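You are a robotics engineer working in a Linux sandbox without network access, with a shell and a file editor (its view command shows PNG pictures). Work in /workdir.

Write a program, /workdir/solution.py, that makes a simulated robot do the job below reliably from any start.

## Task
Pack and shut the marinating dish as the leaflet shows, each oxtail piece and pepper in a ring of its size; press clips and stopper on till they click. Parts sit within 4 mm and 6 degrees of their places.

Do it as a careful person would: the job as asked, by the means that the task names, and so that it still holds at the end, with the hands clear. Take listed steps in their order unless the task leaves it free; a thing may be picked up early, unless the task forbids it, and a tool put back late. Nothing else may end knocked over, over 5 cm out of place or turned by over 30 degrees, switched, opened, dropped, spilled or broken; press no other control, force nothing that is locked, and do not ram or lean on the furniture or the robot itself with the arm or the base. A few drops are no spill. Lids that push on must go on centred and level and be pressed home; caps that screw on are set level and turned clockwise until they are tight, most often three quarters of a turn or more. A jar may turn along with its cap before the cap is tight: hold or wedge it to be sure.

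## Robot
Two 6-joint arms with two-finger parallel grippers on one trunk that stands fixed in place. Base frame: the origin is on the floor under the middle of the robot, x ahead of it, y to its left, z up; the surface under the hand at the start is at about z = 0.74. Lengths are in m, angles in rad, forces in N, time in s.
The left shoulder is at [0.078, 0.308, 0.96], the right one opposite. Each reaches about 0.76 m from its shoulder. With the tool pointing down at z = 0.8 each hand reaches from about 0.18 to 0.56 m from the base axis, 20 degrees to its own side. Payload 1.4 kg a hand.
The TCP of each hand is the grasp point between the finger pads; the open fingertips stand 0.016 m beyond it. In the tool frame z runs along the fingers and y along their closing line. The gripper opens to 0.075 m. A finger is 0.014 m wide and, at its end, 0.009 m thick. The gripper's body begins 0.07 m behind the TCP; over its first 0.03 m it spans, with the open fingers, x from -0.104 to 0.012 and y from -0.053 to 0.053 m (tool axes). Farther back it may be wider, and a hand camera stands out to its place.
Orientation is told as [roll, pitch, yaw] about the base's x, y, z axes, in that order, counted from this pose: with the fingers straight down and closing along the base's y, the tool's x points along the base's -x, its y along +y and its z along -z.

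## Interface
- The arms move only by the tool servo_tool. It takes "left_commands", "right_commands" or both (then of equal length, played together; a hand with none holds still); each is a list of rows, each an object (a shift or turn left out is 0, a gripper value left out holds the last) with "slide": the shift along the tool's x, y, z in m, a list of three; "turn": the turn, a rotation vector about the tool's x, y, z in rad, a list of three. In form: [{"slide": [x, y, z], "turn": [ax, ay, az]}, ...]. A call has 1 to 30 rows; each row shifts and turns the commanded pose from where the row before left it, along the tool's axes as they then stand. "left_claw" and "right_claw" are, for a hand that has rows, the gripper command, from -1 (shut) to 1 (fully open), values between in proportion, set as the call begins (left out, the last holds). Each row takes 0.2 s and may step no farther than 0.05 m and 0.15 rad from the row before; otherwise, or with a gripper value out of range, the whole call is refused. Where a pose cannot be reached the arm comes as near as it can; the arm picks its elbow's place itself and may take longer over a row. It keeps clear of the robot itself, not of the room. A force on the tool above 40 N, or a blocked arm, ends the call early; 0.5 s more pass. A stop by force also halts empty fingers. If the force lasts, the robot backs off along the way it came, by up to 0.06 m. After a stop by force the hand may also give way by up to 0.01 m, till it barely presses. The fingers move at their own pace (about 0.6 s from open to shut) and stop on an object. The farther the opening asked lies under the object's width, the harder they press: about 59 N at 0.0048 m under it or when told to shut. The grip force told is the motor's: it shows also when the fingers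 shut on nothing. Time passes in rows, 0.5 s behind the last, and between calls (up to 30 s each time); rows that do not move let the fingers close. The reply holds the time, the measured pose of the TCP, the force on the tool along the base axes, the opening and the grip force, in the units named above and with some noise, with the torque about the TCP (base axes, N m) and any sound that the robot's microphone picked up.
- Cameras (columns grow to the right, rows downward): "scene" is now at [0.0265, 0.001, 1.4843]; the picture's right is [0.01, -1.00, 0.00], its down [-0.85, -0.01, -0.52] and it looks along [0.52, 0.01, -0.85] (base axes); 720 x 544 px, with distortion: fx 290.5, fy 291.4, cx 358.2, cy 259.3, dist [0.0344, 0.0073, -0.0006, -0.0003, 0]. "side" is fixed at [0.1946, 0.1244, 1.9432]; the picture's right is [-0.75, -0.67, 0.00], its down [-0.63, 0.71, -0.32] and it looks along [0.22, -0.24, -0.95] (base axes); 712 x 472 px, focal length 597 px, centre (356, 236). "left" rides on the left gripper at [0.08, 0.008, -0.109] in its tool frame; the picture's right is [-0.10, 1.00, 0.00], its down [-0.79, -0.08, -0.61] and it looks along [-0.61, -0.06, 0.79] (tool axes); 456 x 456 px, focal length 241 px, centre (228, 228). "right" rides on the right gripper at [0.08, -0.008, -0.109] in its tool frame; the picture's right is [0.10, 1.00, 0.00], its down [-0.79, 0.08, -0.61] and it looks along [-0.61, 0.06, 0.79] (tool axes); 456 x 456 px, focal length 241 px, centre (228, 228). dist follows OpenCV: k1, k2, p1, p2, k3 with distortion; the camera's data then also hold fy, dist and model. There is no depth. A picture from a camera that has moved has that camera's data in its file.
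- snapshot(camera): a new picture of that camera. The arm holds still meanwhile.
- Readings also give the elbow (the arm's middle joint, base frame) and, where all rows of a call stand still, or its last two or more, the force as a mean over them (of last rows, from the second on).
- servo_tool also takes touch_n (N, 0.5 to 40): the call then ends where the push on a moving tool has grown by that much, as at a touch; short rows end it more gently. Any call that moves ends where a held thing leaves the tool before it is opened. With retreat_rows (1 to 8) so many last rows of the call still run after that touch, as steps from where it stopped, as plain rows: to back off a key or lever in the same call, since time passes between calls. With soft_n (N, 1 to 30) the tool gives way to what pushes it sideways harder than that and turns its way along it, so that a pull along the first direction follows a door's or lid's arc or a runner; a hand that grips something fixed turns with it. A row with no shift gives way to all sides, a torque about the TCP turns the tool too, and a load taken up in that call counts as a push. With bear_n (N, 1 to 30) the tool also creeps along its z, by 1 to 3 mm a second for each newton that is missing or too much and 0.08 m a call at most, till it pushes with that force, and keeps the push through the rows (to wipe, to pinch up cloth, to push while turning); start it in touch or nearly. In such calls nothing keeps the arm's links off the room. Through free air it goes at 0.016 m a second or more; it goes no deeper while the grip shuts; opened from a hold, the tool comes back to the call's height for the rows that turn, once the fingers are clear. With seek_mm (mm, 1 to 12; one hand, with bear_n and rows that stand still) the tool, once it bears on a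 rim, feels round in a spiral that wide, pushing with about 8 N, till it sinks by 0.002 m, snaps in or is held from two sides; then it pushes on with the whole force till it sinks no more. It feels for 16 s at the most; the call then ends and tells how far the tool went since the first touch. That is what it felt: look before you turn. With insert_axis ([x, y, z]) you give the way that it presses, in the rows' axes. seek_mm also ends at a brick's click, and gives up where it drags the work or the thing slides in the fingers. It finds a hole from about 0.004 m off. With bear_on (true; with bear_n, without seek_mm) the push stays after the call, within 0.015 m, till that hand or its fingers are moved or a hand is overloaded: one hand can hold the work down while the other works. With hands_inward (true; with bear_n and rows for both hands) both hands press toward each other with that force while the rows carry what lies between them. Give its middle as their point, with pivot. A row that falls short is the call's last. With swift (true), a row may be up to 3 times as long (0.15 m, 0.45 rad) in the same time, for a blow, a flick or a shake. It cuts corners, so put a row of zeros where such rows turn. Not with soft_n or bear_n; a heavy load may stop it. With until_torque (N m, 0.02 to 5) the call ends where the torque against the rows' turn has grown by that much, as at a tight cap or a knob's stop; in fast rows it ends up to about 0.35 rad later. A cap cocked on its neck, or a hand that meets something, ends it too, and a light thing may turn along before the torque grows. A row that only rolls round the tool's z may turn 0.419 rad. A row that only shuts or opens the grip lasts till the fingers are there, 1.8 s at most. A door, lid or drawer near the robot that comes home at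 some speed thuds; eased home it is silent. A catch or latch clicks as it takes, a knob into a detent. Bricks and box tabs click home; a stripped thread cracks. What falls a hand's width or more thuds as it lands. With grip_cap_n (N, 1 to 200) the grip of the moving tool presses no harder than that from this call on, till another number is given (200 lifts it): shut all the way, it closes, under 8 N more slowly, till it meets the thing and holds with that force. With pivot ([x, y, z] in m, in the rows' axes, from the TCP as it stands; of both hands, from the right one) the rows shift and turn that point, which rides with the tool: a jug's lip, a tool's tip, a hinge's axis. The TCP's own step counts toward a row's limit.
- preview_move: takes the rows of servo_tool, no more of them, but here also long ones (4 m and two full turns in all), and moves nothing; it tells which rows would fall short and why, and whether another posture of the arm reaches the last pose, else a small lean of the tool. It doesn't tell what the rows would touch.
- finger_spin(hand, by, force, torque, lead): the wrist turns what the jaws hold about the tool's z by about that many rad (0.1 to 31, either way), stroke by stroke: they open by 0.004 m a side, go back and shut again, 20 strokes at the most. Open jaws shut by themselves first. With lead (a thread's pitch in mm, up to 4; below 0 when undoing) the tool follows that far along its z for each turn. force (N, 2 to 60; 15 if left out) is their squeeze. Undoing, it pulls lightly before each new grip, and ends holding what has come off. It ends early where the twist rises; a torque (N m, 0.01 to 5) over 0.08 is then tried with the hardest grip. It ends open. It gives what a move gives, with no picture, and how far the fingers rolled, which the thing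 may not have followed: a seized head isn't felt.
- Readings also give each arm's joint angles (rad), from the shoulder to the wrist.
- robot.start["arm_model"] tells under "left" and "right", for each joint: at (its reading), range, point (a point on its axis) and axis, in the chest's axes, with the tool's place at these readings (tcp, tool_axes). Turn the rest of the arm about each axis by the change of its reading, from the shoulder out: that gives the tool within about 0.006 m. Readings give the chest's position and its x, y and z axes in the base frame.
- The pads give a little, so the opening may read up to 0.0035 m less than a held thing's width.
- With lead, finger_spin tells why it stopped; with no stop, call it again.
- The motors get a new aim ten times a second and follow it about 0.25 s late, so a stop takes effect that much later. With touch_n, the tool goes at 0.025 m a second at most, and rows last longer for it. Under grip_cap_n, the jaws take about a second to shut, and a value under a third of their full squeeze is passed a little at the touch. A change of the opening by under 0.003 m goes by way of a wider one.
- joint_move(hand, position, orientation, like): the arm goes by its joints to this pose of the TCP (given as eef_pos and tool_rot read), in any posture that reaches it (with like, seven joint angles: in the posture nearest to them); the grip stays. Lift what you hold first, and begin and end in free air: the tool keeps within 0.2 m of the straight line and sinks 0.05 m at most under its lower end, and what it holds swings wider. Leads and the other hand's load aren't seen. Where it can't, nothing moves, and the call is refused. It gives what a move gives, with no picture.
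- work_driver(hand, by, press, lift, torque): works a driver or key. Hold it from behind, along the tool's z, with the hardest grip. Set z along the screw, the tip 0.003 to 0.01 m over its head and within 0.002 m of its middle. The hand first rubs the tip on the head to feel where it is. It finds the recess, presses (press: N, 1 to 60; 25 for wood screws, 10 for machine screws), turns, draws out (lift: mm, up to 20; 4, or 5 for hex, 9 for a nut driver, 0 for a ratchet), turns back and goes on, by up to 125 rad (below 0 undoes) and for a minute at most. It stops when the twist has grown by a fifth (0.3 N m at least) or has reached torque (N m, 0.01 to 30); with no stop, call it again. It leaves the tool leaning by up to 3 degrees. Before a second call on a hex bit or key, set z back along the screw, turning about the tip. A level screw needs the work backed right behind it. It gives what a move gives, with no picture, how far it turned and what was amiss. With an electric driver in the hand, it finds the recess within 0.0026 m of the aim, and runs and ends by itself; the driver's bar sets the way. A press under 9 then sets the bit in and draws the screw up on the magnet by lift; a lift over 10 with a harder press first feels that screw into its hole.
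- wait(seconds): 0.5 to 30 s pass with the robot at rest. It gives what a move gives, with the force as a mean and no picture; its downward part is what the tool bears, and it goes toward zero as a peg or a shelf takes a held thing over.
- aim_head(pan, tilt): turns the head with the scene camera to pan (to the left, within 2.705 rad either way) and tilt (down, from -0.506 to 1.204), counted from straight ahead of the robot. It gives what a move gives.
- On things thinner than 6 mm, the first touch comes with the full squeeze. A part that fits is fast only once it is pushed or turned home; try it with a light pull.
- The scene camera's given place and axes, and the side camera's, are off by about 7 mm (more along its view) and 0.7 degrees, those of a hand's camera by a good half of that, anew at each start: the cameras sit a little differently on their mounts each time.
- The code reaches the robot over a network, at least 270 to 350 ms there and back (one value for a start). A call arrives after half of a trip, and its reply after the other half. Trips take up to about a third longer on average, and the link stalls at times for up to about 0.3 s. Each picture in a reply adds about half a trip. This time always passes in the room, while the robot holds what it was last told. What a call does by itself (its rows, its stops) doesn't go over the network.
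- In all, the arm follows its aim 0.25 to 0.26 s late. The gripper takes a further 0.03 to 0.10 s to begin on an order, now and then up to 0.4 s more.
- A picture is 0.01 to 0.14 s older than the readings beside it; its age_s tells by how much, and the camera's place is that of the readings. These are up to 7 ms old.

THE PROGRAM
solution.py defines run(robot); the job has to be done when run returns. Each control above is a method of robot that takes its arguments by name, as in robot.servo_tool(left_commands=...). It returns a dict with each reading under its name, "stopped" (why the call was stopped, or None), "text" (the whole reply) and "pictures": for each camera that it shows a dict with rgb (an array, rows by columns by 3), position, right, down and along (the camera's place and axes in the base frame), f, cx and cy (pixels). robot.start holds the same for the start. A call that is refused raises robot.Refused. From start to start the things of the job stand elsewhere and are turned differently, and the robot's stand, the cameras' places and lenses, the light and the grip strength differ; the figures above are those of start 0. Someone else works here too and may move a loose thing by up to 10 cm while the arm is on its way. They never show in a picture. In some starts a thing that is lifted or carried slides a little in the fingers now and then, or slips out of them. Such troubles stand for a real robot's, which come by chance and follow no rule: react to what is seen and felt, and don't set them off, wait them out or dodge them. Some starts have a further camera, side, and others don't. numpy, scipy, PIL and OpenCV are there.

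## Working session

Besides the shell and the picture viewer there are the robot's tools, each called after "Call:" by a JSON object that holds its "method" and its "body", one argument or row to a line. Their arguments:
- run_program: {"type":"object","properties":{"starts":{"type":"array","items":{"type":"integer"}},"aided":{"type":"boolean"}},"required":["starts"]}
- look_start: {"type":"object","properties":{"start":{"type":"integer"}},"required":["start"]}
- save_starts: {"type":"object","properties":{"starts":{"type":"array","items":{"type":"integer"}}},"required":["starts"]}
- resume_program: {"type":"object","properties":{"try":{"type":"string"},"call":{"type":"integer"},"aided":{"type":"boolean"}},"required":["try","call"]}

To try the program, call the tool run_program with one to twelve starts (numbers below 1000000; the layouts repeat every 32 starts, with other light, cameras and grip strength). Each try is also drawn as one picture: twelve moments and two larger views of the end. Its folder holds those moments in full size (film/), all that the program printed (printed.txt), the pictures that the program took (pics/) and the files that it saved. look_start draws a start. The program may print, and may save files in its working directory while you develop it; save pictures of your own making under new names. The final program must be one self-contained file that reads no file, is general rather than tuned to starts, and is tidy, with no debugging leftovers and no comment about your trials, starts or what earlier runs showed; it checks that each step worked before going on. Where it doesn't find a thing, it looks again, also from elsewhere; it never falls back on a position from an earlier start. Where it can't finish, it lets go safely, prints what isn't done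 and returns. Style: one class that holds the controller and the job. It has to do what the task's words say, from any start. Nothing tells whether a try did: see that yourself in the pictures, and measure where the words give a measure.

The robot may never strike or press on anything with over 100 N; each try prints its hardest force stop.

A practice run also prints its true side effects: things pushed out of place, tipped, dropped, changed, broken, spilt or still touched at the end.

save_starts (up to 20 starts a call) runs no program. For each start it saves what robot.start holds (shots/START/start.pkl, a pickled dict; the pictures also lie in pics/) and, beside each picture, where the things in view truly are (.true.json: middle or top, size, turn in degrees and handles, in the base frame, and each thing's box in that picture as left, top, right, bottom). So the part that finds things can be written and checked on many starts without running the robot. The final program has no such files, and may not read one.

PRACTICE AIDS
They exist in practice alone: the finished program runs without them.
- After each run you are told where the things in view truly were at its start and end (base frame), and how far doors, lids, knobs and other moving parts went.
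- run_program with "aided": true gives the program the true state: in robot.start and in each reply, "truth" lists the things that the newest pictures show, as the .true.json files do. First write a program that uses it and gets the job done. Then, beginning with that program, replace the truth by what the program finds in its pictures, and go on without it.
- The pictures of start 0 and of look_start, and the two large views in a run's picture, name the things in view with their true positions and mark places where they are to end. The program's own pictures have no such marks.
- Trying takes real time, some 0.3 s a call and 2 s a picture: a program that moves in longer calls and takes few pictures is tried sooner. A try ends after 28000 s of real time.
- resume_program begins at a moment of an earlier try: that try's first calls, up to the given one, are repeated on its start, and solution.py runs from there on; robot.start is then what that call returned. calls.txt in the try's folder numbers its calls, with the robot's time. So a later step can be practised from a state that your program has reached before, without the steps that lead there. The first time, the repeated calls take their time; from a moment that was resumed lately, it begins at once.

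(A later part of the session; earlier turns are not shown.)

```bash
cd /workdir; for r in 114 123 120; do echo "== $r"; grep -B9 -A9 SETBACK runs/044_start$r/notes.txt | cut -c1-230; done; echo == 127;  grep -B12 -A6 -E "SETBACK the hand|^534 .*SETBACK" runs/044_start127/notes.txt | cut -c1-200
```

```text
== 114
455 1170s   sits large oxtail True [0.6 1.1 0.2 0.0 0.0 -0.4]
455 1170s  INSPECTED True est [0.9 -0.9 0.2] rack[-0.1 1.0 0.0] la1.6/1.6 la2.8/2.1 la0.8/0.3 la1.7/1.2 sm1.1/1.4 sm1.1/1.5 sc0.5/0.5 sc1.8/1.0
455 1170s PLAN lid [453.0 -494.7 740.0] right seat [391.9 -209.7 792.0] cost 0.1 w40 face 240 tilt 0 spin 0   cpu 0.1
457 1176s    locate dish  sup 0.98 c0.92 seen 0.89 h0 moved [1.6 -2.3 -1.5 -0.1 0.0 0.1] err[-2.7 -2.2 -1.5 0.1]
459 1180s    locate lid  sup 0.96 c0.91 seen 0.68 h0 moved [-0.8 0.1 -0.9 0.6 0.2 -0.2] err[-6.2 -4.8 -1.0 -0.2]
460 1183s   lower [36.0] at [1.0 0.5 34.8] F[-0.8 0.6 -1.1] M[0.0 0.1] lag[-1.4 -3.0 2.7]
462 1187s   lower [13.0 0.0] at [-0.3 -1.2 0.3] F[0.2 -0.1 0.8] M[0.4 0.1] lag[-3.1 -1.6 1.6]
463 1189s  take True gap 38.9
464 1192s   !!  stopped in row 6 (right hand): the held thing left the tool; the commanded pose is now the measured one
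464 1192s SETBACK the right hand does not come up
468 1202s survey 17 dish[-2.7 -2.2 -0.0 0.1] lid[-5.4 -2.1 -0.0 0.1] clip[-4.0 -3.0 0.0 1.9] clip[-4.1 -2.7 0.0 3.1] clip[-3.1 -3.0 0.0 -2.2] clip[-2.8 -4.3 0.0 -2.5] stop[-0.8 -7.5 0.0 -83.9]
468 1202s PLAN lid [451.6 -491.1 740.0] right seat [394.3 -208.2 792.0] cost 0.1 w40 face 75 tilt 0 spin 180   cpu 0.1
470 1214s    locate dish  sup 0.90 c0.88 seen 0.63 h0 moved [0.5 1.2 -1.4 0.1 0.0 -0.0] err[-3.8 -1.6 -1.4 0.1]
472 1220s    locate lid  sup 0.96 c0.92 seen 0.89 h0 moved [0.7 2.1 -0.8 0.5 -0.1 -0.1] err[-6.2 -4.1 -0.8 -0.0]
473 1222s   lower [36.0] at [0.6 -0.5 38.3] F[0.1 -0.4 0.0] M[-0.2 0.0] lag[-0.7 -0.2 -4.2]
475 1227s   lower [13.0 0.0] at [0.1 -0.0 0.7] F[-0.2 0.7 0.3] M[0.4 -0.1] lag[-0.3 1.0 -3.8]
476 1228s  take True gap 37.9
479 1235s    hold sup 0.79 c0.69 seen 0.55 h0 gap 37.9 moved [-0.5 -0.6 0.7 0.6 -0.1 0.2] err[-5.1 -1.0 -0.4 -0.1]
479 1235s    locate dish  sup 0.73 c0.72 seen 0.86 h0 moved [-0.0 1.5 -0.8 0.0 -0.1 0.0] err[-5.3 -1.6 -0.8 0.1]
== 123
470 1225s    locate large oxtail  sup 0.83 c0.75 seen 0.99 h0 moved [1.1 0.9 0.1 0.0 0.0 -3.2] err[-10.6 6.5 -0.5 -5.7]
470 1225s  INSPECTED True est [0.8 0.8 0.2] rack[-1.0 0.0 0.0] la2.0/2.2 la1.0/0.0 la1.0/1.4 la0.0/1.0 sm0.0/1.0 sm1.0/2.0 sc1.0/1.4 sc1.4/2.2
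470 1225s PLAN lid [450.7 -464.9 740.0] right seat [396.1 -194.1 792.0] cost 0.1 w40 face 60 tilt 0 spin 180   cpu 0.1
472 1232s    locate dish  sup 0.86 c0.77 seen 0.80 h0 moved [1.0 0.4 -1.2 -0.0 0.1 0.1] err[-9.2 7.9 -1.2 0.5]
474 1238s    locate lid  sup 0.84 c0.91 seen 0.77 h0 moved [0.2 -0.4 -0.1 0.5 -0.3 0.0] err[-6.6 4.5 -0.1 0.7]
475 1241s   lower [36.0] at [0.6 0.7 37.6] F[0.1 0.1 0.4] M[0.2 0.0] lag[-2.9 -1.5 -1.0]
477 1245s   lower [13.0 0.0] at [0.5 -0.2 0.2] F[1.0 -0.1 0.7] M[0.6 0.2] lag[-3.7 1.3 -2.9]
478 1247s  take True gap 39.0
479 1250s   !!  stopped in row 6 (right hand): the held thing left the tool; the commanded pose is now the measured one
479 1250s SETBACK the right hand does not come up
483 1258s survey 17 dish[-9.2 7.9 -0.0 0.5] lid[-7.1 10.0 -0.0 0.8] clip[-9.8 8.2 0.0 -0.8] clip[-11.7 7.2 0.0 1.7] clip[-7.1 5.1 0.0 1.0] clip[-15.0 7.7 0.0 -8.5] stop[-13.4 6.9 0.0 -24.9]
483 1258s PLAN lid [444.9 -457.0 740.0] right seat [395.8 -193.1 792.0] cost 0.1 w40 face 225 tilt 0 spin 0   cpu 0.1
485 1270s    locate dish  sup 0.86 c0.84 seen 0.66 h0 moved [0.2 -0.6 -1.5 -0.1 -0.0 0.2] err[-8.6 8.2 -1.5 0.7]
487 1275s    locate lid  sup 0.87 c0.91 seen 0.60 h0 moved [0.8 5.7 0.0 0.4 0.1 -0.1] err[-7.4 4.3 0.0 0.7]
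488 1278s   lower [36.0] at [-1.6 -1.1 37.8] F[-0.7 -0.1 0.5] M[-0.1 0.1] lag[-0.6 -1.6 -3.8]
490 1282s   lower [13.0 0.0] at [0.4 -0.0 0.7] F[-0.3 -0.7 1.2] M[-0.1 0.2] lag[-0.9 0.9 -4.1]
491 1284s  take True gap 38.7
494 1291s    hold sup 0.82 c0.79 seen 0.46 h0 gap 38.7 moved [-0.4 -0.9 0.2 0.2 0.5 -0.1] err[-11.1 8.4 1.6 0.5]
494 1291s    locate dish  sup 0.66 c0.69 seen 0.71 h0 moved [0.4 1.4 -0.5 0.1 0.1 -0.1] err[-10.0 8.6 -0.5 0.6]
== 120
444 1156s   aim: tool off [0.3 -1.0 -7.3 0.3 0.1 0.5] world [-1.0 0.2 7.3] TRUE[-1.3 0.4 5.0 0.0] tilt 1 EST[-1.1 0.3 5.8]
445 1159s   !! snap 
445 1159s   lower [-3.0] at [-1.3 0.3 2.1] F[-1.6 0.9 9.7] M[-3.1 0.0] lag[5.6 -2.3 -6.2]
448 1164s  CONFIRM clip True TRUE[-1.3 0.4 5.0 0.0] tilt 1 EST[0.0 0.0 0.0]
450 1170s survey 17 dish[-2.7 -6.4 -0.0 0.8] clip[-3.6 -9.1 0.0 -0.5] clip[-5.8 -5.8 0.0 6.7] stop[-10.6 -10.4 0.0 89.8]
450 1170s PLAN clip [216.4 -1.1 740.0] left REST [308.0 140.0 744.0] cost 9.6 w16 face 180 tilt -8 spin 255 skew 13 roll 0  cpu 6.5
453 1184s    locate clip  sup 0.86 c0.58 seen 0.99 h0 moved [-7.0 8.4 0.0 -0.0 0.0 0.1] err[-14.0 -12.3 0.0 -0.4]
453 1184s    locate dish  sup 0.62 c0.62 seen 0.43 h0 moved [-5.4 9.7 -0.2 0.4 -0.1 0.2] err[-12.0 -12.6 -0.2 1.0]
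454 1188s   !!   left hand out of reach, approached as far as the arm can: row 7 (row 7: the arm would meet the robot's body; short by 0.005 m and 0.0 rad)
454 1188s SETBACK the left hand met something on its way down
458 1198s survey 17 dish[-12.0 -12.6 -0.0 1.0] clip[-14.0 -12.3 0.0 -0.4] clip[-5.8 -5.8 0.0 6.7] stop[-10.6 -10.4 0.0 89.8]
459 1198s survey 17 dish[-12.0 -12.6 -0.0 1.0] clip[-14.0 -12.3 0.0 -0.4] clip[-5.8 -5.8 0.0 6.7] stop[-10.6 -10.4 0.0 89.8]
459 1198s PLAN clip [556.2 -175.8 740.0] right REST [372.0 -372.0 740.0] cost 3.6 w16 face 0 tilt 0 spin 315   cpu 8.6
462 1217s    locate clip  sup 0.79 c0.55 seen 0.99 h0 moved [-5.7 4.6 -0.0 -0.0 -0.0 -4.8] err[-7.9 -12.9 -0.0 1.9]
462 1217s    locate stopper  sup 0.97 c0.91 seen 0.97 h0 moved [-2.1 1.0 -0.3 -0.0 -0.0 0.0] err[-8.8 -11.9 -0.3 89.8]
463 1220s   lower [36.0] at [-2.5 3.7 34.9] F[3.8 0.3 0.3] M[-0.1 1.0] lag[2.2 -2.4 -2.5]
465 1225s   lower [13.0 0.0] at [0.8 -1.0 -0.6] F[-0.4 -0.4 -0.3] M[0.1 0.1] lag[1.2 -0.6 -4.4]
466 1226s  take True gap 14.6
469 1235s    hold sup 0.76 c0.65 seen 0.42 h0 gap 14.6 moved [0.1 -0.8 0.0 0.0 0.0 0.0] err[-13.3 -15.0 1.1 0.4]
== 127
450 1173s  CORRECT large oxtail TRUE[2.0 -0.0 0.0 4.2] tilt 0 EST[2.2 0.9 0.0]
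452 1180s   lower [36.0] at [0.5 3.0 38.9] F[-0.8 0.1 -0.1] M[-0.3 0.0] lag[1.2 -3.4 -1.0]
454 1184s   lower [13.0 0.0] at [2.2 0.4 23.9] F[-6.3 0.3 20.9] M[2.2 -7.5] lag[-5.1 -2.2 -37.6]
455 1187s   lower [32.9] at [-0.7 -2.9 27.5] F[-0.9 -0.1 0.5] M[-0.3 -0.7] lag[1.4 1.0 4.3]
455 1187s   SIDESTEP [-0.9 1.6 0.0]
457 1191s   lower [27.9 0.0] at [3.1 2.2 25.2] F[-2.0 1.3 13.0] M[1.2 -4.0] lag[-0.8 -0.8 -21.4]
458 1193s   lower [34.2] at [-1.8 -2.2 29.7] F[-0.5 0.2 -0.4] M[-0.5 -0.3] lag[2.5 0.3 3.4]
458 1193s   SIDESTEP [0.0 -1.8 0.0]
460 1197s   lower [29.2 0.0] at [3.4 1.7 25.1] F[-4.7 1.4 12.1] M[0.7 -4.0] lag[-0.1 -4.3 -22.5]
461 1200s   lower [34.1] at [-1.4 -1.0 29.1] F[2.0 0.6 -1.6] M[-0.3 -0.8] lag[2.1 -0.9 3.9]
461 1200s   SIDESTEP [0.0 1.8 0.0]
463 1203s   lower [29.1 0.0] at [3.0 1.4 25.3] F[-3.8 -0.8 11.1] M[0.7 -3.6] lag[0.3 -1.2 -22.7]
463 1203s SETBACK the hand does not get down to the large oxtail
463 1203s  CONFIRM large oxtail False TRUE[2.0 -0.0 0.0 4.2] tilt 0 EST[2.2 0.9 0.0]
466 1213s survey 17 dish[7.4 -0.7 -0.0 0.7] lid[5.9 -3.6 -0.0 0.5] larg[6.1 -1.0 -0.0 -1.9] clip[7.8 0.7 0.0 9.9] clip[7.2 -1.1 0.0 -1.8] clip[9.0 0.0 0.0 0.0] clip[7.5 -0.2 0.0 0.1] stop[8.3 0.0 0.0 
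468 1223s    locate dish  sup 0.97 c0.93 seen 0.63 h0 moved [-0.8 -0.2 -1.1 -0.1 -0.1 -0.0] err[7.6 -1.5 -1.1 0.7]
468 1223s    locate rack  sup 0.86 c0.64 seen 0.38 h1 moved [0.3 0.0 0.5 -0.0 -0.1 -0.1] err[7.6 -2.3 -0.6 0.6]
468 1223s    locate rack  sup 0.85 c0.64 seen 0.39 h1 moved [-0.1 0.1 -0.3 -0.1 -0.2 -0.0] err[7.5 -2.3 -0.3 0.6]
468 1223s    locate pepper  sup 0.86 c0.75 seen 0.98 h0 moved [1.4 0.3 -0.0 0.0 0.0 0.0] err[7.1 -1.4 -0.5 -12.2]
--
523 1352s    locate small oxtail  sup 0.97 c0.82 seen 0.97 h0 moved [0.8 -1.7 -0.0 0.0 -0.0 -2.7] err[8.4 -1.8 -1.1 -4.8]
523 1352s    locate large oxtail  sup 0.91 c0.83 seen 0.98 h0 moved [0.2 0.9 0.0 -0.0 -0.0 -1.5] err[7.8 -2.1 -1.0 -6.4]
523 1352s    locate large oxtail  sup 0.96 c0.83 seen 0.98 h0 moved [0.3 0.6 0.0 0.0 0.0 3.3] err[7.1 -2.2 -1.0 -0.1]
523 1352s  INSPECTED True est [0.6 -0.3 -0.0] rack[-0.0 0.0 0.0] la0.7/0.7 la2.2/2.2 la1.5/1.5 la1.4/1.4 sm1.5/1.5 sm1.5/1.5 sc0.3/0.3 sc1.0/1.0
523 1352s PLAN lid [452.9 -488.6 740.0] right seat [365.6 -263.7 792.0] cost 0.1 w40 face 60 tilt 0 spin 180   cpu 0.1
525 1358s    locate dish  sup 0.98 c0.92 seen 0.84 h0 moved [0.3 -0.4 -0.9 -0.0 0.1 0.1] err[8.0 -2.3 -0.9 0.6]
527 1364s    locate lid  sup 0.86 c0.81 seen 0.70 h0 moved [-2.6 0.5 -0.4 0.7 -0.0 -0.3] err[8.6 -4.0 -0.4 0.2]
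528 1367s   lower [36.0] at [-0.1 -0.8 35.8] F[0.1 0.2 0.6] M[-0.5 0.0] lag[1.0 -2.5 -2.8]
530 1372s   lower [13.0 0.0] at [-1.4 1.0 -1.5] F[-0.5 -0.9 -0.2] M[0.2 0.5] lag[1.9 -0.1 -2.8]
531 1373s  take True gap 38.8
534 1380s    hold sup 0.83 c0.80 seen 0.41 h0 gap 39.2 moved [0.1 2.0 0.4 4.1 -1.9 -0.6] err[8.4 -1.4 9.6 0.5]
534 1380s    locate dish NONE sup 0.17 c0.13 seen 0.79 h0 moved [-7.6 -2.6 -0.6 0.2 0.3 -1.2] 
534 1380s SETBACK the dish is not where it was seen
537 1390s   lower [13.0] at [-1.5 1.4 11.2] F[-0.4 0.7 -0.8] M[0.0 0.3] lag[6.0 -4.3 1.6]
539 1396s    home 2 at [-0.1 -0.5 0.8] F[-0.3 -0.1 -1.9] M[0.0 0.1] lag[4.6 -2.1 5.1]
545 1414s    home 4 at [-0.5 -1.6 0.8] F[-0.2 0.0 -2.1] M[0.1 -0.2] lag[4.0 -1.5 3.6]
545 1414s   touch 9 h 6.2 at [-0.5 -1.6 8.0] F[-0.2 0.0 -2.1] M[0.1 -0.2] lag[4.0 -1.5 3.6]
549 1423s survey 17 dish[8.0 -3.7 -0.0 0.9] lid[9.6 -3.0 -0.0 0.2] clip[7.8 0.7 0.0 9.9] clip[7.2 -1.1 0.0 -1.8] clip[9.0 0.0 0.0 0.0] clip[7.5 -0.2 0.0 0.1] stop[8.3 0.0 0.0 -47.9]
549 1423s PLAN lid [455.6 -489.0 740.0] right seat [317.0 -194.7 792.0] cost 0.1 w40 face 240 tilt 0 spin 0   cpu 0.1
```

```bash
cd /workdir/dev; cat src/c_robot.py
```

```text
# ---------------------------------------------------------------- the controller and the job

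@dataclass(eq=False)
class Thing:
    kind: Kind
    pose: np.ndarray
    size: float = 0.0               # of its patch, as long as a hand's camera has not told its kind
    seat: "Site" = None             # where it is in the dish, once it is there
    tries: int = 0                  # how often it was put there

    def blocks(self):
        return [Block(self.pose @ shift(x * MM, y * MM, (low + high) / 2 * MM),
                      np.array([half_x, half_y, (high - low) / 2]) * MM, corner * MM)
                for x, y, half_x, half_y, low, high, corner in self.kind.bulk]

    def distance(self, pose):
        return min(block.distance(pose[:3, 3]) for block in self.blocks())

    def hull(self):
        """Points round its bulk, in its own frame."""
        solids = [lathe((half_x, low), (half_x, high), stretch=half_y / half_x)[::2] if corner
                  else box(x, y, half_x, half_y, low, high)
                  for x, y, half_x, half_y, low, high, corner in self.kind.bulk]
        if self.kind in (RACK, LID):
            solids += [np.linspace(solids[0][a], solids[0][b], 9) for a, b in ((0, 2), (2, 6), (6, 4), (4, 0))]
        return np.vstack(solids)


@dataclass(eq=False)
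class Site:
    """A place to put a thing: on a host that it moves with, or on the table."""
    host: Thing
    offset: np.ndarray
    depth: float = 0.0              # how far the thing sinks in, from where it could first touch
    final: bool = False

    def pose(self):
        return self.host.pose @ self.offset if self.host else self.offset


@dataclass
class Carry:
    cost: float
    thing: Thing = None
    site: Site = None
    hand: str = None
    grip: Grip = None
    facing: float = 0.0             # the hand's turn on the thing
    tilt: float = 0.0               # its lean, fingers forward
    spin: float = 0.0               # the thing's turn on the site
    slide: np.ndarray = None        # where the dish is first dragged to, by this thing

    def grasp(self, shut=False):
        return self.grip.tool(self.facing, self.tilt, shut)


@dataclass
class Arm:
    aim: np.ndarray = None          # the commanded pose
    read: np.ndarray = None         # the pose that the motors have
    offsets: list = field(default_factory=list)     # of the told pose against the told place of the camera
    swing: float = 0.0              # the last reading of the first joint
    slack: float = 0.0              # where in its play that joint lies, from -1 to 1
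    errors: np.ndarray = field(default_factory=lambda: USUAL_ERRORS.copy())
    calibrated: bool = False
    parked: bool = False
    holds: Thing = None             # its pose stays the one that it was taken from
    in_hand: np.ndarray = None      # the held thing in the tool's frame
    as_taken: np.ndarray = None     # the same, before it could slide
    held_gap: float = 0.0
    askew: float = 0.0              # by how much it may still turn in the jaws


# An arm's errors: six joint offsets, a step of its base, a step of its camera, and the play of its first joint.
USUAL_ERRORS = np.r_[0, 0, 0, 0.02, np.zeros(14), 0.002]
ERROR_SPREAD = np.r_[0.012, 0.015, 0.015, 0.05, 0.04, 0.05, [0.012] * 3, 0.012, 0.015, 0.001,
                     [0.006] * 3, [0.007] * 3, 0.001]
OPEN_TIPS = np.array([[6.8, -39, 13.5], [6.8, 39, 13.5]]) * MM
YAWS = np.arange(24) * 15 * DEG
TILTS = np.array([-30, -22, -15, -8, 0, 8, 16, 23, 30, 36, 42, 48, 54]) * DEG
SPINS = turn(2, YAWS)
EASY = 6.0          # a carry that costs more is weighed against two easier ones
PATIENCE = 18       # moves without progress before the job is given up
SLIDES = [(r * math.cos(a), r * math.sin(a), yaw * DEG)
          for r in (0.025, 0.042, 0.075) for a in YAWS[::2] for yaw in (0, -10, 10)]
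NUDGES = np.array([(0, 0), (0, 0), (1, 2), (-1, -2), (-1.5, 3.5), (1.5, -3.5)]) * MM     # tried in turn round a seat
TRUNK_ROOM = np.array([(-100, -10, 8, 25), (-90, 0, 3, 50)]) * MM    # its outline is known to about a centimetre
LEVEL = [0.01, 0.01, 1e-4, 1e-4, 1e-4, 0.1]     # how far a thing that lies flat may be from a guess at its pose
GAZES = [{"pan": -0.12, "tilt": 1.0}, {"pan": 0.05, "tilt": 0.95}, {"pan": -0.3, "tilt": 1.05}]
AROUND = [(x, y) for x in (-1, 0, 1) for y in (-1, 0, 1) if x or y]
HOVER = 0.045
RELEASE = 0.011     # by how much the jaws open to let go
CLEAR = 0.001       # a thing is let go this far over its ground: in touch, it would be pushed aside
WALL = 0.0045       # the height of the rack's rings
STICTION = 0.0015   # by how much the first joint trails its command
TREMOR = np.array([0.006, 0.016, -0.014, 0.015, 0.012, 0.008])      # of the six joints, at its start
FADING = np.r_[np.linspace(1, 0.2, 10) * (-1) ** np.arange(10), 0]


class Setback(Exception):
    """A move did not go as planned; the step starts over with a fresh look. Things named after the message are lost."""


def camera_of(picture):
    pose = shift(*picture["position"])
    u, _, v = np.linalg.svd(np.c_[picture["right"], picture["down"], picture["along"]])
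    pose[:3, :3] = u @ v
    return pose


def adjoint(pose):
    """Turns a small step in the axes of pose into the same step in the axes that pose is given in."""
    axes, (x, y, z) = pose[:3, :3], pose[:3, 3]
    return np.block([[axes, np.array([[0, -z, y], [z, 0, -x], [-y, x, 0]]) @ axes], [np.zeros((3, 3)), axes]])


class DishPacker:
    def __init__(self, robot):
        self.robot = robot
        self.state = dict(robot.start)
        self.arms = {hand: Arm() for hand in SIDE}
        for hand, arm in self.arms.items():
            self.take_reading(hand, robot.start["pictures"][hand])
            arm.aim = arm.read
        self.gazes = -1                 # the head tries one after the other till it sees the dish
        self.things = []
        self.leaflets = []
        self.flanks = []
        self.heard = ""                 # since the last part was led to its catch
        self.latched = 0                # how many parts have clicked and not popped off again
        self.shunned = []               # (hand, pose) where a move went wrong
        self.ghosts = []                # things that were not where they seemed to be
        self.daring = 0.0               # by how much the margin round the gripper is cut for want of room
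        self.stirred = False            # whether a hand has been in the dish since its food was last looked over
        self.finishing = False          # whether the rack has been full
        self.centrings = 0              # how often it was shifted since
        self.slid = np.eye(4)           # the dish's pose, counted from where it stood

    # ------------------------------------------------------------ where the hands truly are

    def call(self, name, **arguments):
        reply = getattr(self.robot, name)(**arguments)
        self.state.update(reply)
        heard = str(reply.get("heard", ""))
        self.heard, self.latched = self.heard + heard, self.latched + heard.count("snap") - heard.count("pop")
        for hand in SIDE:
            self.take_reading(hand, reply.get("pictures", {}).get(hand))
        return reply

    def take_reading(self, hand, picture):
        """Note the pose that the motors have; the told pose is off by a steady amount, the camera's place is not."""
        arm, (roll, pitch, yaw) = self.arms[hand], self.state[hand + "_tool_rot"]
        place, axes = shift(*self.state[hand + "_eef_pos"]), turn(2, yaw) @ turn(1, pitch) @ turn(0, roll) @ DOWN
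        if picture:
            arm.read = camera_of(picture) @ np.linalg.inv(MOUNT[hand])
            arm.offsets.append(between(place, arm.read @ axes.T))
        else:
            arm.read = place @ step(np.median(arm.offsets, 0)) @ axes
        swing = inverse(hand, arm.read)[0]
        if abs(swing - arm.swing) > 0.0004:
            arm.slack, arm.swing = np.clip(arm.slack - (swing - arm.swing) / USUAL_ERRORS[18], -1, 1), swing

    def reading(self, hand):
        return self.arms[hand].read

    def gap(self, hand):
        return self.state[hand + "_finger_gap"]

    @staticmethod
    def base(hand, errors):
        return shift(*SHOULDER[hand]) @ step(errors[6:12]) @ shift(*-SHOULDER[hand])

    def true_tool(self, hand, q, slack, errors):
        return self.base(hand, errors) @ forward(hand, q + errors[:6] + np.eye(6)[0] * slack * errors[18])

    def tool(self, hand):
        arm = self.arms[hand]
        return self.true_tool(hand, inverse(hand, self.reading(hand)), arm.slack, arm.errors)

    def joints(self, hand, poses):
        """The joint readings at which the tool truly has these poses."""
        arm = self.arms[hand]
        q = inverse(hand, np.linalg.inv(self.base(hand, arm.errors)) @ poses)
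        return q - arm.errors[:6] - np.eye(6)[0] * arm.slack * arm.errors[18]

    def strain(self, hand, poses, spare=1.0):
        """A cost that grows toward the joints' limits and is infinite where the poses are out of reach."""
        q = self.joints(hand, poses)
        room = np.minimum(q - LOWEST, HIGHEST - q).min(-1) - 0.07 * spare
        bend = q[..., 2] + min(self.arms[hand].errors[2], 0) - CRANK
        stretch = 2.5 * np.exp(-np.maximum(bend - 0.35, 0) / 0.16) + 50 * np.maximum(0.35 - bend, 0)
        return np.where((room < 0) | (bend < 0.05 + 0.2 * spare), np.inf, np.exp(-np.abs(room) / 0.1) + stretch)

    def blindness(self, hand, poses):
        """How much the trunk is in the way of the hand's camera at these poses, from 0 to 1."""
        cameras = np.linalg.inv(self.base(hand, self.arms[hand].errors)) @ poses @ MOUNT[hand]
        return np.clip((0.168 - cameras[..., 0, 3]) / 0.03, 0, 1)

    def shunning(self, hand, poses):
        """How many moves have gone wrong in poses like these."""
        count = np.zeros(poses.shape[:-2])
        for failed in (pose for who, pose in self.shunned if who == hand):
            near = np.linalg.norm(poses[..., :2, 3] - failed[:2, 3], axis=-1) < 0.04
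            count += near * np.exp(((poses[..., :3, :3] * failed[:3, :3]).sum((-1, -2)) - 3) / 0.1)
        return count

    def room(self, hand, poses, gap, without=(), load=None, enough=0.05):
        """How far the gripper at these poses, with the points of its load, keeps from everything else."""
        own = GRIPPER + GRIPPER_OPENS * gap
        points = spread_over(poses, own if load is None else np.vstack([own, load]))
        blocks = [block for thing in self.things if thing not in without for block in thing.blocks()]
        least = clearance(points, self.leaflets + self.flanks + blocks, enough)
        near = poses[:, 0, 3] < 0.36
        if near.any():
            x, y, z = np.moveaxis(spread_over(forward(hand, self.joints(hand, poses[near]).T), own), -1, 0)
            post = np.hypot(x - SHOULDER[hand][0], y - SHOULDER[hand][1]) - 0.072
            trunk = np.minimum(post, np.maximum.reduce([x - 0.16, z - 0.855, np.abs(y) - 0.44])).min(1)
            least[near] = np.minimum(least[near], np.interp(trunk, *TRUNK_ROOM))
        return least + self.daring

    # ------------------------------------------------------------ moving

    def drive(self, hand, aims, rest=1, gap=None, **options):
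        """Command these poses, one a row, then rest; False if the move was cut short."""
        arm = self.arms[hand]
        twists = [between(a, b) for a, b in zip([arm.aim] + aims, aims)]
        rows = [{"slide": t[:3].tolist(), "turn": t[3:].tolist()} for t in twists] + [{}] * rest
        if gap is not None:
            options[hand + "_claw"] = float(np.clip(2 * gap / WIDEST - 1, -1, 1))
        for first in range(0, len(rows), 30):
            reply = self.call("servo_tool", **{hand + "_commands": rows[first:first + 30]}, **options)
            if reply["stopped"] or "out of reach" in reply["text"] or "would meet" in reply["text"]:
                arm.aim = self.reading(hand)
                return False
        arm.aim = aims[-1] if aims else arm.aim
        return True

    def lag(self, hand):
        return inverse(hand, self.arms[hand].aim) - inverse(hand, self.reading(hand))

    def catch_up(self, hand):
        """In free air the arm is close to its command; if it seems not to be, the command was lost track of."""
        arm = self.arms[hand]
        lost = np.linalg.norm(between(arm.aim, arm.read)[:3]) > 0.016
        arm.aim = arm.read if lost else arm.aim
        return lost

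    def glide(self, hand, poses, pace=0.035, end_lag=None, **options):
        """Lead the tool through these poses, starting and ending gently; pace is the longest row."""
        arm = self.arms[hand]
        now = inverse(hand, self.reading(hand))
        path = np.vstack([now, self.joints(hand, np.array(poses))])
        lag = self.lag(hand)
        swing = path[-1, 0] - now[0]
        if abs(swing) > 0.0008 and end_lag is None:
            lag[0] = math.copysign(max(STICTION, lag[0] * np.sign(swing)), swing)
        change = 0 if end_lag is None else end_lag - lag
        marks = [forward(hand, q) for q in path]
        hops = np.array([between(a, b) for a, b in zip(marks, marks[1:])])
        rows = np.maximum(np.linalg.norm(hops[:, :3], axis=1) / pace, np.linalg.norm(hops[:, 3:], axis=1) / 0.125)
        rows = np.r_[0, np.cumsum(rows + 1e-6)]
        count = math.ceil(rows[-1] + 1.5 * min(rows[-1], 1.5) + np.abs(change).sum() / 0.05)
        speed = np.minimum(np.minimum(np.arange(count), np.arange(count)[::-1]) * 0.35 + 0.3, 1)
        share = np.cumsum(speed) / speed.sum()
        aims = [np.array([np.interp(s * rows[-1], rows, column) for column in path.T]) + lag + change * s
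                for s in share]
        arm.parked = False
        return self.drive(hand, [forward(hand, q) for q in aims], **options)

    def straight(self, hand, goal, pace=0.02, **options):
        start = self.tool(hand)
        twist = between(start, goal)
        count = int(np.linalg.norm(twist[:3]) / 0.01) + 1
        return self.glide(hand, [start @ step(twist * (k + 1) / count) for k in range(count)], pace, **options)

    def lower(self, hand, goal, heights, **options):
        """Sink slowly to these heights over the goal; each stage takes out the miss of the one before."""
        for height in heights:
            if not self.straight(hand, shift(z=height) @ goal, 0.007, **options):
                raise Setback("the " + hand + " hand met something on its way down")
        return self.height(hand, goal)

    def height(self, hand, goal):
        return self.tool(hand)[2, 3] - goal[2, 3]

    def tremble(self, hand, goal, lag):
        """Aim at a goal close by with a tremor that dies away: it frees the joints from their friction."""
        aim = self.joints(hand, goal) + lag
        self.drive(hand, [forward(hand, aim + TREMOR * share) for share in FADING], 0)
        self.arms[hand].slack = 0.0

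    def home_in(self, hand, goal, lag, close=0.0008):
        """Bring the tool to a goal close by as exactly as can be; return the lag that the joints have there."""
        lags, self.arms[hand].slack = [], 0.0
        while not lags or len(lags) < 4 and apart(self.tool(hand), goal) > close:
            self.tremble(hand, goal, np.mean(lags, 0) if lags else lag)
            lags.append(self.lag(hand))
        return np.mean(lags, 0)

    def touch_down(self, hand, goal, start=0.011):
        """Sink in small steps from that far over the goal till the held thing rests; ease off, return that height."""
        if self.height(hand, goal) > start + 0.008:
            self.lower(hand, goal, (start + 0.002,))
        lag = self.home_in(hand, shift(z=start) @ goal, self.lag(hand), 0.0014)
        for height in np.arange(start - 0.0035, -0.014, -0.0035):
            self.tremble(hand, shift(z=height) @ goal, lag)
            if self.height(hand, goal) > height + 0.0018:
                break
        height = self.height(hand, goal)
        self.home_in(hand, shift(z=height + CLEAR) @ goal, lag)
        return height

    def lead(self, hand, aims):
        """Move the joints' aims evenly to the first of these, and on through the others."""
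        start = inverse(hand, self.arms[hand].aim)
        aims = np.vstack([np.linspace(start, aims[0], 3 + int(np.abs(aims[0] - start).sum() / 0.07))[1:-1], aims])
        self.drive(hand, [forward(hand, aim) for aim in aims], 2)

    def push(self, hand, goal, lag, force, sway=0.0):
        """Bear down on what the tool has met over the goal, while a sideways force goes once round; then let up."""
        q, forces = self.joints(hand, shift(z=self.height(hand, goal)) @ goal), [(0, 0, -force)]
        if sway:
            forces = [(sway * math.cos(a), sway * math.sin(a), -force) for a in np.arange(13) * 36 * DEG] + forces
        self.lead(hand, q + lag + np.array(forces) @ give(hand, q).T)
        self.glide(hand, [self.tool(hand)], end_lag=lag)
        return self.height(hand, goal)

    def travel(self, hand, goal, gap=None):
        """Go to the goal through free air, in an arc about the shoulder that keeps a load level."""
        arm = self.arms[hand]

        def polar(pose):
            x, y, _ = pose[:3, 3] - SHOULDER[hand]
            yaw, pitch, roll = Rotation.from_matrix((pose @ DOWN)[:3, :3]).as_euler("ZYX")
            return np.array([math.atan2(y, x), math.hypot(x, y), pose[2, 3], wrap(yaw - math.atan2(y, x)), pitch, roll])

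        def poses_through(keys):
            keys = np.vstack([np.linspace(a, b, 2 + int(np.abs((b - a) * (25, 70, 70, 9, 9, 9)).max()))[1:]
                              for a, b in zip(keys, keys[1:])])
            poses = turn(2, keys[:, 0] + keys[:, 3]) @ turn(1, keys[:, 4]) @ turn(0, keys[:, 5]) @ DOWN
            poses[:, :2, 3] = SHOULDER[hand][:2] + keys[:, 1:2] * np.c_[np.cos(keys[:, 0]), np.sin(keys[:, 0])]
            poses[:, 2, 3] = keys[:, 2]
            return poses

        def raised(key, height, radius):
            top = np.r_[key[0], np.clip(key[1], 0.3, radius), max(key[2], height), key[3:]]
            return [key, key + (top - key) * (0, 0.15, 0.6, 0, 0, 0), top]

        self.catch_up(hand)
        first, last = polar(self.tool(hand)), polar(goal)
        load = apply(arm.in_hand, arm.holds.hull()) if arm.holds else None
        width = max(self.gap(hand), gap or 0)
        routes = [poses_through([first, last])]
        routes += [poses_through(raised(first, height, radius) + raised(last, height, radius)[::-1])
                   for radius in (0.7, 0.5, 0.44, 0.38, 0.32) for height in (0.86, 0.89, 0.93)]
        by_joints = np.linspace(*self.joints(hand, np.array([self.tool(hand), goal])), 30)[1:]
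        routes.append(np.array([self.true_tool(hand, q, arm.slack, arm.errors) for q in by_joints]))
        ends = self.room(hand, np.array([self.tool(hand), goal]), width, [arm.holds], load)
        best, most, hardest = None, -np.inf, self.strain(hand, np.array([self.tool(hand), goal]), 0.0).max() + 3
        for poses in routes:
            if (self.strain(hand, poses[1:-1], 0.0) < hardest).all():
                away = [np.linalg.norm(poses[:, :3, 3] - end[:3, 3], axis=1) for end in (self.tool(hand), goal)]
                wanted = np.minimum(np.minimum(ends[0] + 0.15 * away[0], ends[1] + 0.15 * away[1]) - 0.003, 0.024)
                spare = (self.room(hand, poses, width, [arm.holds], load) - wanted).min()
                if spare > most:
                    best, most = poses, spare
                if spare > 0:
                    break
        if best is None or most < -0.012:
            self.shunned.append((hand, goal))
            raise Setback("no free way for the " + hand + " hand")
        if not self.glide(hand, best, 0.03 if arm.holds else 0.042, end_lag=0, gap=gap):
            raise Setback("the " + hand + " hand was stopped on its way")
        if self.catch_up(hand):
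            self.straight(hand, goal, end_lag=0)

    def park(self, hand):
        if not self.arms[hand].parked:
            self.travel(hand, upright(*SHOULDER[hand], -SIDE[hand] * 95 * DEG) @ shift(0.3) @ DOWN)
            self.arms[hand].parked = True

    # ------------------------------------------------------------ looking with a hand

    def look(self, hand):
        arm = self.arms[hand]
        picture = self.call("snapshot", camera=hand)["pictures"][hand]
        view = View(picture, None)
        view.joints, view.slack, view.tool = inverse(hand, arm.read), arm.slack, self.tool(hand)
        view.camera = view.tool @ MOUNT[hand] @ step(arm.errors[12:18])
        for side in (1, -1):
            finger = apply(view.tool, (FINGER + (0, self.gap(hand) / 2, 0)) * (1, side, 1))
            view.hide(finger[:8])
            view.hide(finger[4:])
        view.hidden[285:] = 1
        return view

    def viewpoints(self, hand, points, margin=0.03):
        """Tool poses from which the camera sees these points, and a cost for each."""
        arm = self.arms[hand]
        middle = points.mean(0)
        mount = MOUNT[hand] @ step(arm.errors[12:18])
        x, y, _ = middle - SHOULDER[hand]
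        yaw, tilt, roll, distance = (a.ravel() for a in np.meshgrid(
            np.arange(-105, 106, 15) * DEG, np.arange(-25, 36, 12) * DEG, np.array([-18, 0, 18]) * DEG,
            [0.17, 0.21, 0.25, 0.30, 0.36]))
        poses = turn(2, math.atan2(y, x) + yaw) @ turn(1, -tilt) @ turn(0, roll) @ DOWN
        ray = mount[:3, :3] @ (0, -0.44, 0.9)
        poses[:, :3, 3] = middle - (poses[:, :3, :3] @ (mount[:3, 3] + ray * distance[:, None])[..., None])[..., 0]
        cameras = poses @ mount
        local = (points - cameras[:, None, :3, 3]) @ cameras[:, :3, :3]
        right, down = local[..., 0] / local[..., 2], local[..., 1] / local[..., 2]
        in_view = ((np.abs(right) < 0.88) & (down > -0.88) & (down < -0.17) & (local[..., 2] > 0)).mean(1)
        slant = np.arccos(np.clip((cameras[:, 2, 3] - middle[2]) / distance, -1, 1))
        steep = 20 * DEG if np.ptp(points, axis=0).max() < 0.1 else 40 * DEG
        cost = 4 * (1 - in_view) + (slant / steep) ** 2 + distance / 0.12 + self.strain(hand, poses)
        cost += 5 * self.screened(cameras, middle)
        keep = np.argsort(cost)[:min(500, np.isfinite(cost).sum())]
        if len(keep):
            load = apply(arm.in_hand, arm.holds.hull()) if arm.holds else None
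            keep = keep[self.room(hand, poses[keep], WIDEST, [arm.holds], load) > margin]
        if not len(keep):
            raise Setback("no place to look from")
        return poses[keep], cost[keep]

    def go_and_look(self, hand, points, unlike=(), margin=0.03, near=None):
        """Take a picture of these points, from a posture unlike those of the given views and near the given pose."""
        poses, cost = self.viewpoints(hand, points, margin)
        q = self.joints(hand, poses)
        weight, near = (0.3, self.tool(hand)) if near is None else (1.0, near)
        cost = cost + weight * np.abs(q - self.joints(hand, near)).max(1)
        for view in unlike:
            cost = cost + 4 * np.exp(-np.linalg.norm((q - view.joints) * (2, 1, 1, 1.5, 2, 1), axis=1) ** 2 / 1.2)
        cost = cost + 3 * self.shunning(hand, poses)
        self.travel(hand, poses[cost.argmin()], None if self.arms[hand].holds else WIDEST)
        return self.look(hand)

    # ------------------------------------------------------------ learning an arm's errors

    def learn(self, hand, landmark, sights, tips):
        """Solve for the arm's errors from its sights of the landmark and of the fingertips."""
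        arm = self.arms[hand]

        def misses(x):
            mount = MOUNT[hand] @ step(x[12:18])
            out = [(x[:19] - USUAL_ERRORS) / ERROR_SPREAD, x[19:] / (0.002, 0.002, 0.0005, 0.001, 0.001, 0.01)]
            for q, slack, seen, whiten in sights:
                out.append(whiten @ between(self.true_tool(hand, q, slack, x) @ mount @ seen, landmark @ step(x[19:])))
            if tips is not None:
                local = apply(np.linalg.inv(mount), OPEN_TIPS)
                out.append((local[:, :2] / local[:, 2:] - tips).ravel() / 0.003)
            return np.concatenate(out)

        x = least_squares(misses, np.r_[arm.errors, np.zeros(6)], x_scale=0.01, loss="soft_l1", f_scale=2.5,
                          ftol=1e-4, max_nfev=12).x
        arm.errors = x[:19]
        return landmark @ step(x[19:])

    def rack_from_head(self):
        view, rack = self.survey(), self.one(RACK)
        guess = search(RACK, view, rack.pose, 0.03, np.arange(-6, 7, 2) * DEG, 0.002)
        return fit(RACK, view, guess, LEVEL, (3, 2, 2)).pose

    def calibrate(self, hand):
        """Look at the rack in several postures and at the fingertips, to learn where hand and camera truly are."""
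        arm, before, rack = self.arms[hand], self.rack_from_head(), self.one(RACK)
        landmark, looks = rack.pose if rack.seat else before, self.guise(rack, alone=True)
        arm.errors, pose = USUAL_ERRORS.copy(), landmark
        views, sights, tips = [], [], None
        while len(sights) < 6:
            if len(views) - len(sights) >= 4:
                raise Setback("the " + hand + " camera cannot make out the rack")
            corners = apply(pose, box(0, 0, 105, 65, PLATE, PLATE))
            view = self.go_and_look(hand, corners, views, 0.03 if len(sights) > 1 else 0.045)
            views.append(view)
            guess = search(self.guise(rack), view, pose, 0.05, np.arange(-12, 13, 3) * DEG, 0.005)
            spread = [0.02, 0.02, 0.02, 0.07, 0.07, 0.1]
            guess = fit(self.guise(rack), view, guess, spread, (12, 10, 8, 5, 3)).pose
            sight = fit(looks, view, guess, spread, (5, 3, 2, 2))
            if sight.support < (0.45 if sight.holes >= 8 else 0.8):
                continue
            seen = np.linalg.solve(view.camera, sight.pose)
            wobble = adjoint(np.linalg.inv(seen)) * np.repeat([0.4 * MM, 0.12 * DEG], 3)
            spread = np.linalg.inv(sight.weight + np.eye(6)) + wobble @ wobble.T
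            sights.append((view.joints, view.slack, seen, np.linalg.cholesky(np.linalg.inv(spread)).T))
            if len(sights) >= 5 and (pixels := fingertips([v.rgb for v in views])) is not None:
                tips = (pixels - view.centre) / view.focal
            pose = self.learn(hand, landmark, sights, tips)
        moved = between(before, self.rack_from_head())
        if np.linalg.norm(moved[:2]) > 0.004 or abs(moved[5]) > 2 * DEG:
            arm.errors = USUAL_ERRORS.copy()
            raise Setback("the rack was moved while the " + hand + " hand looked at it")
        arm.calibrated = True
```

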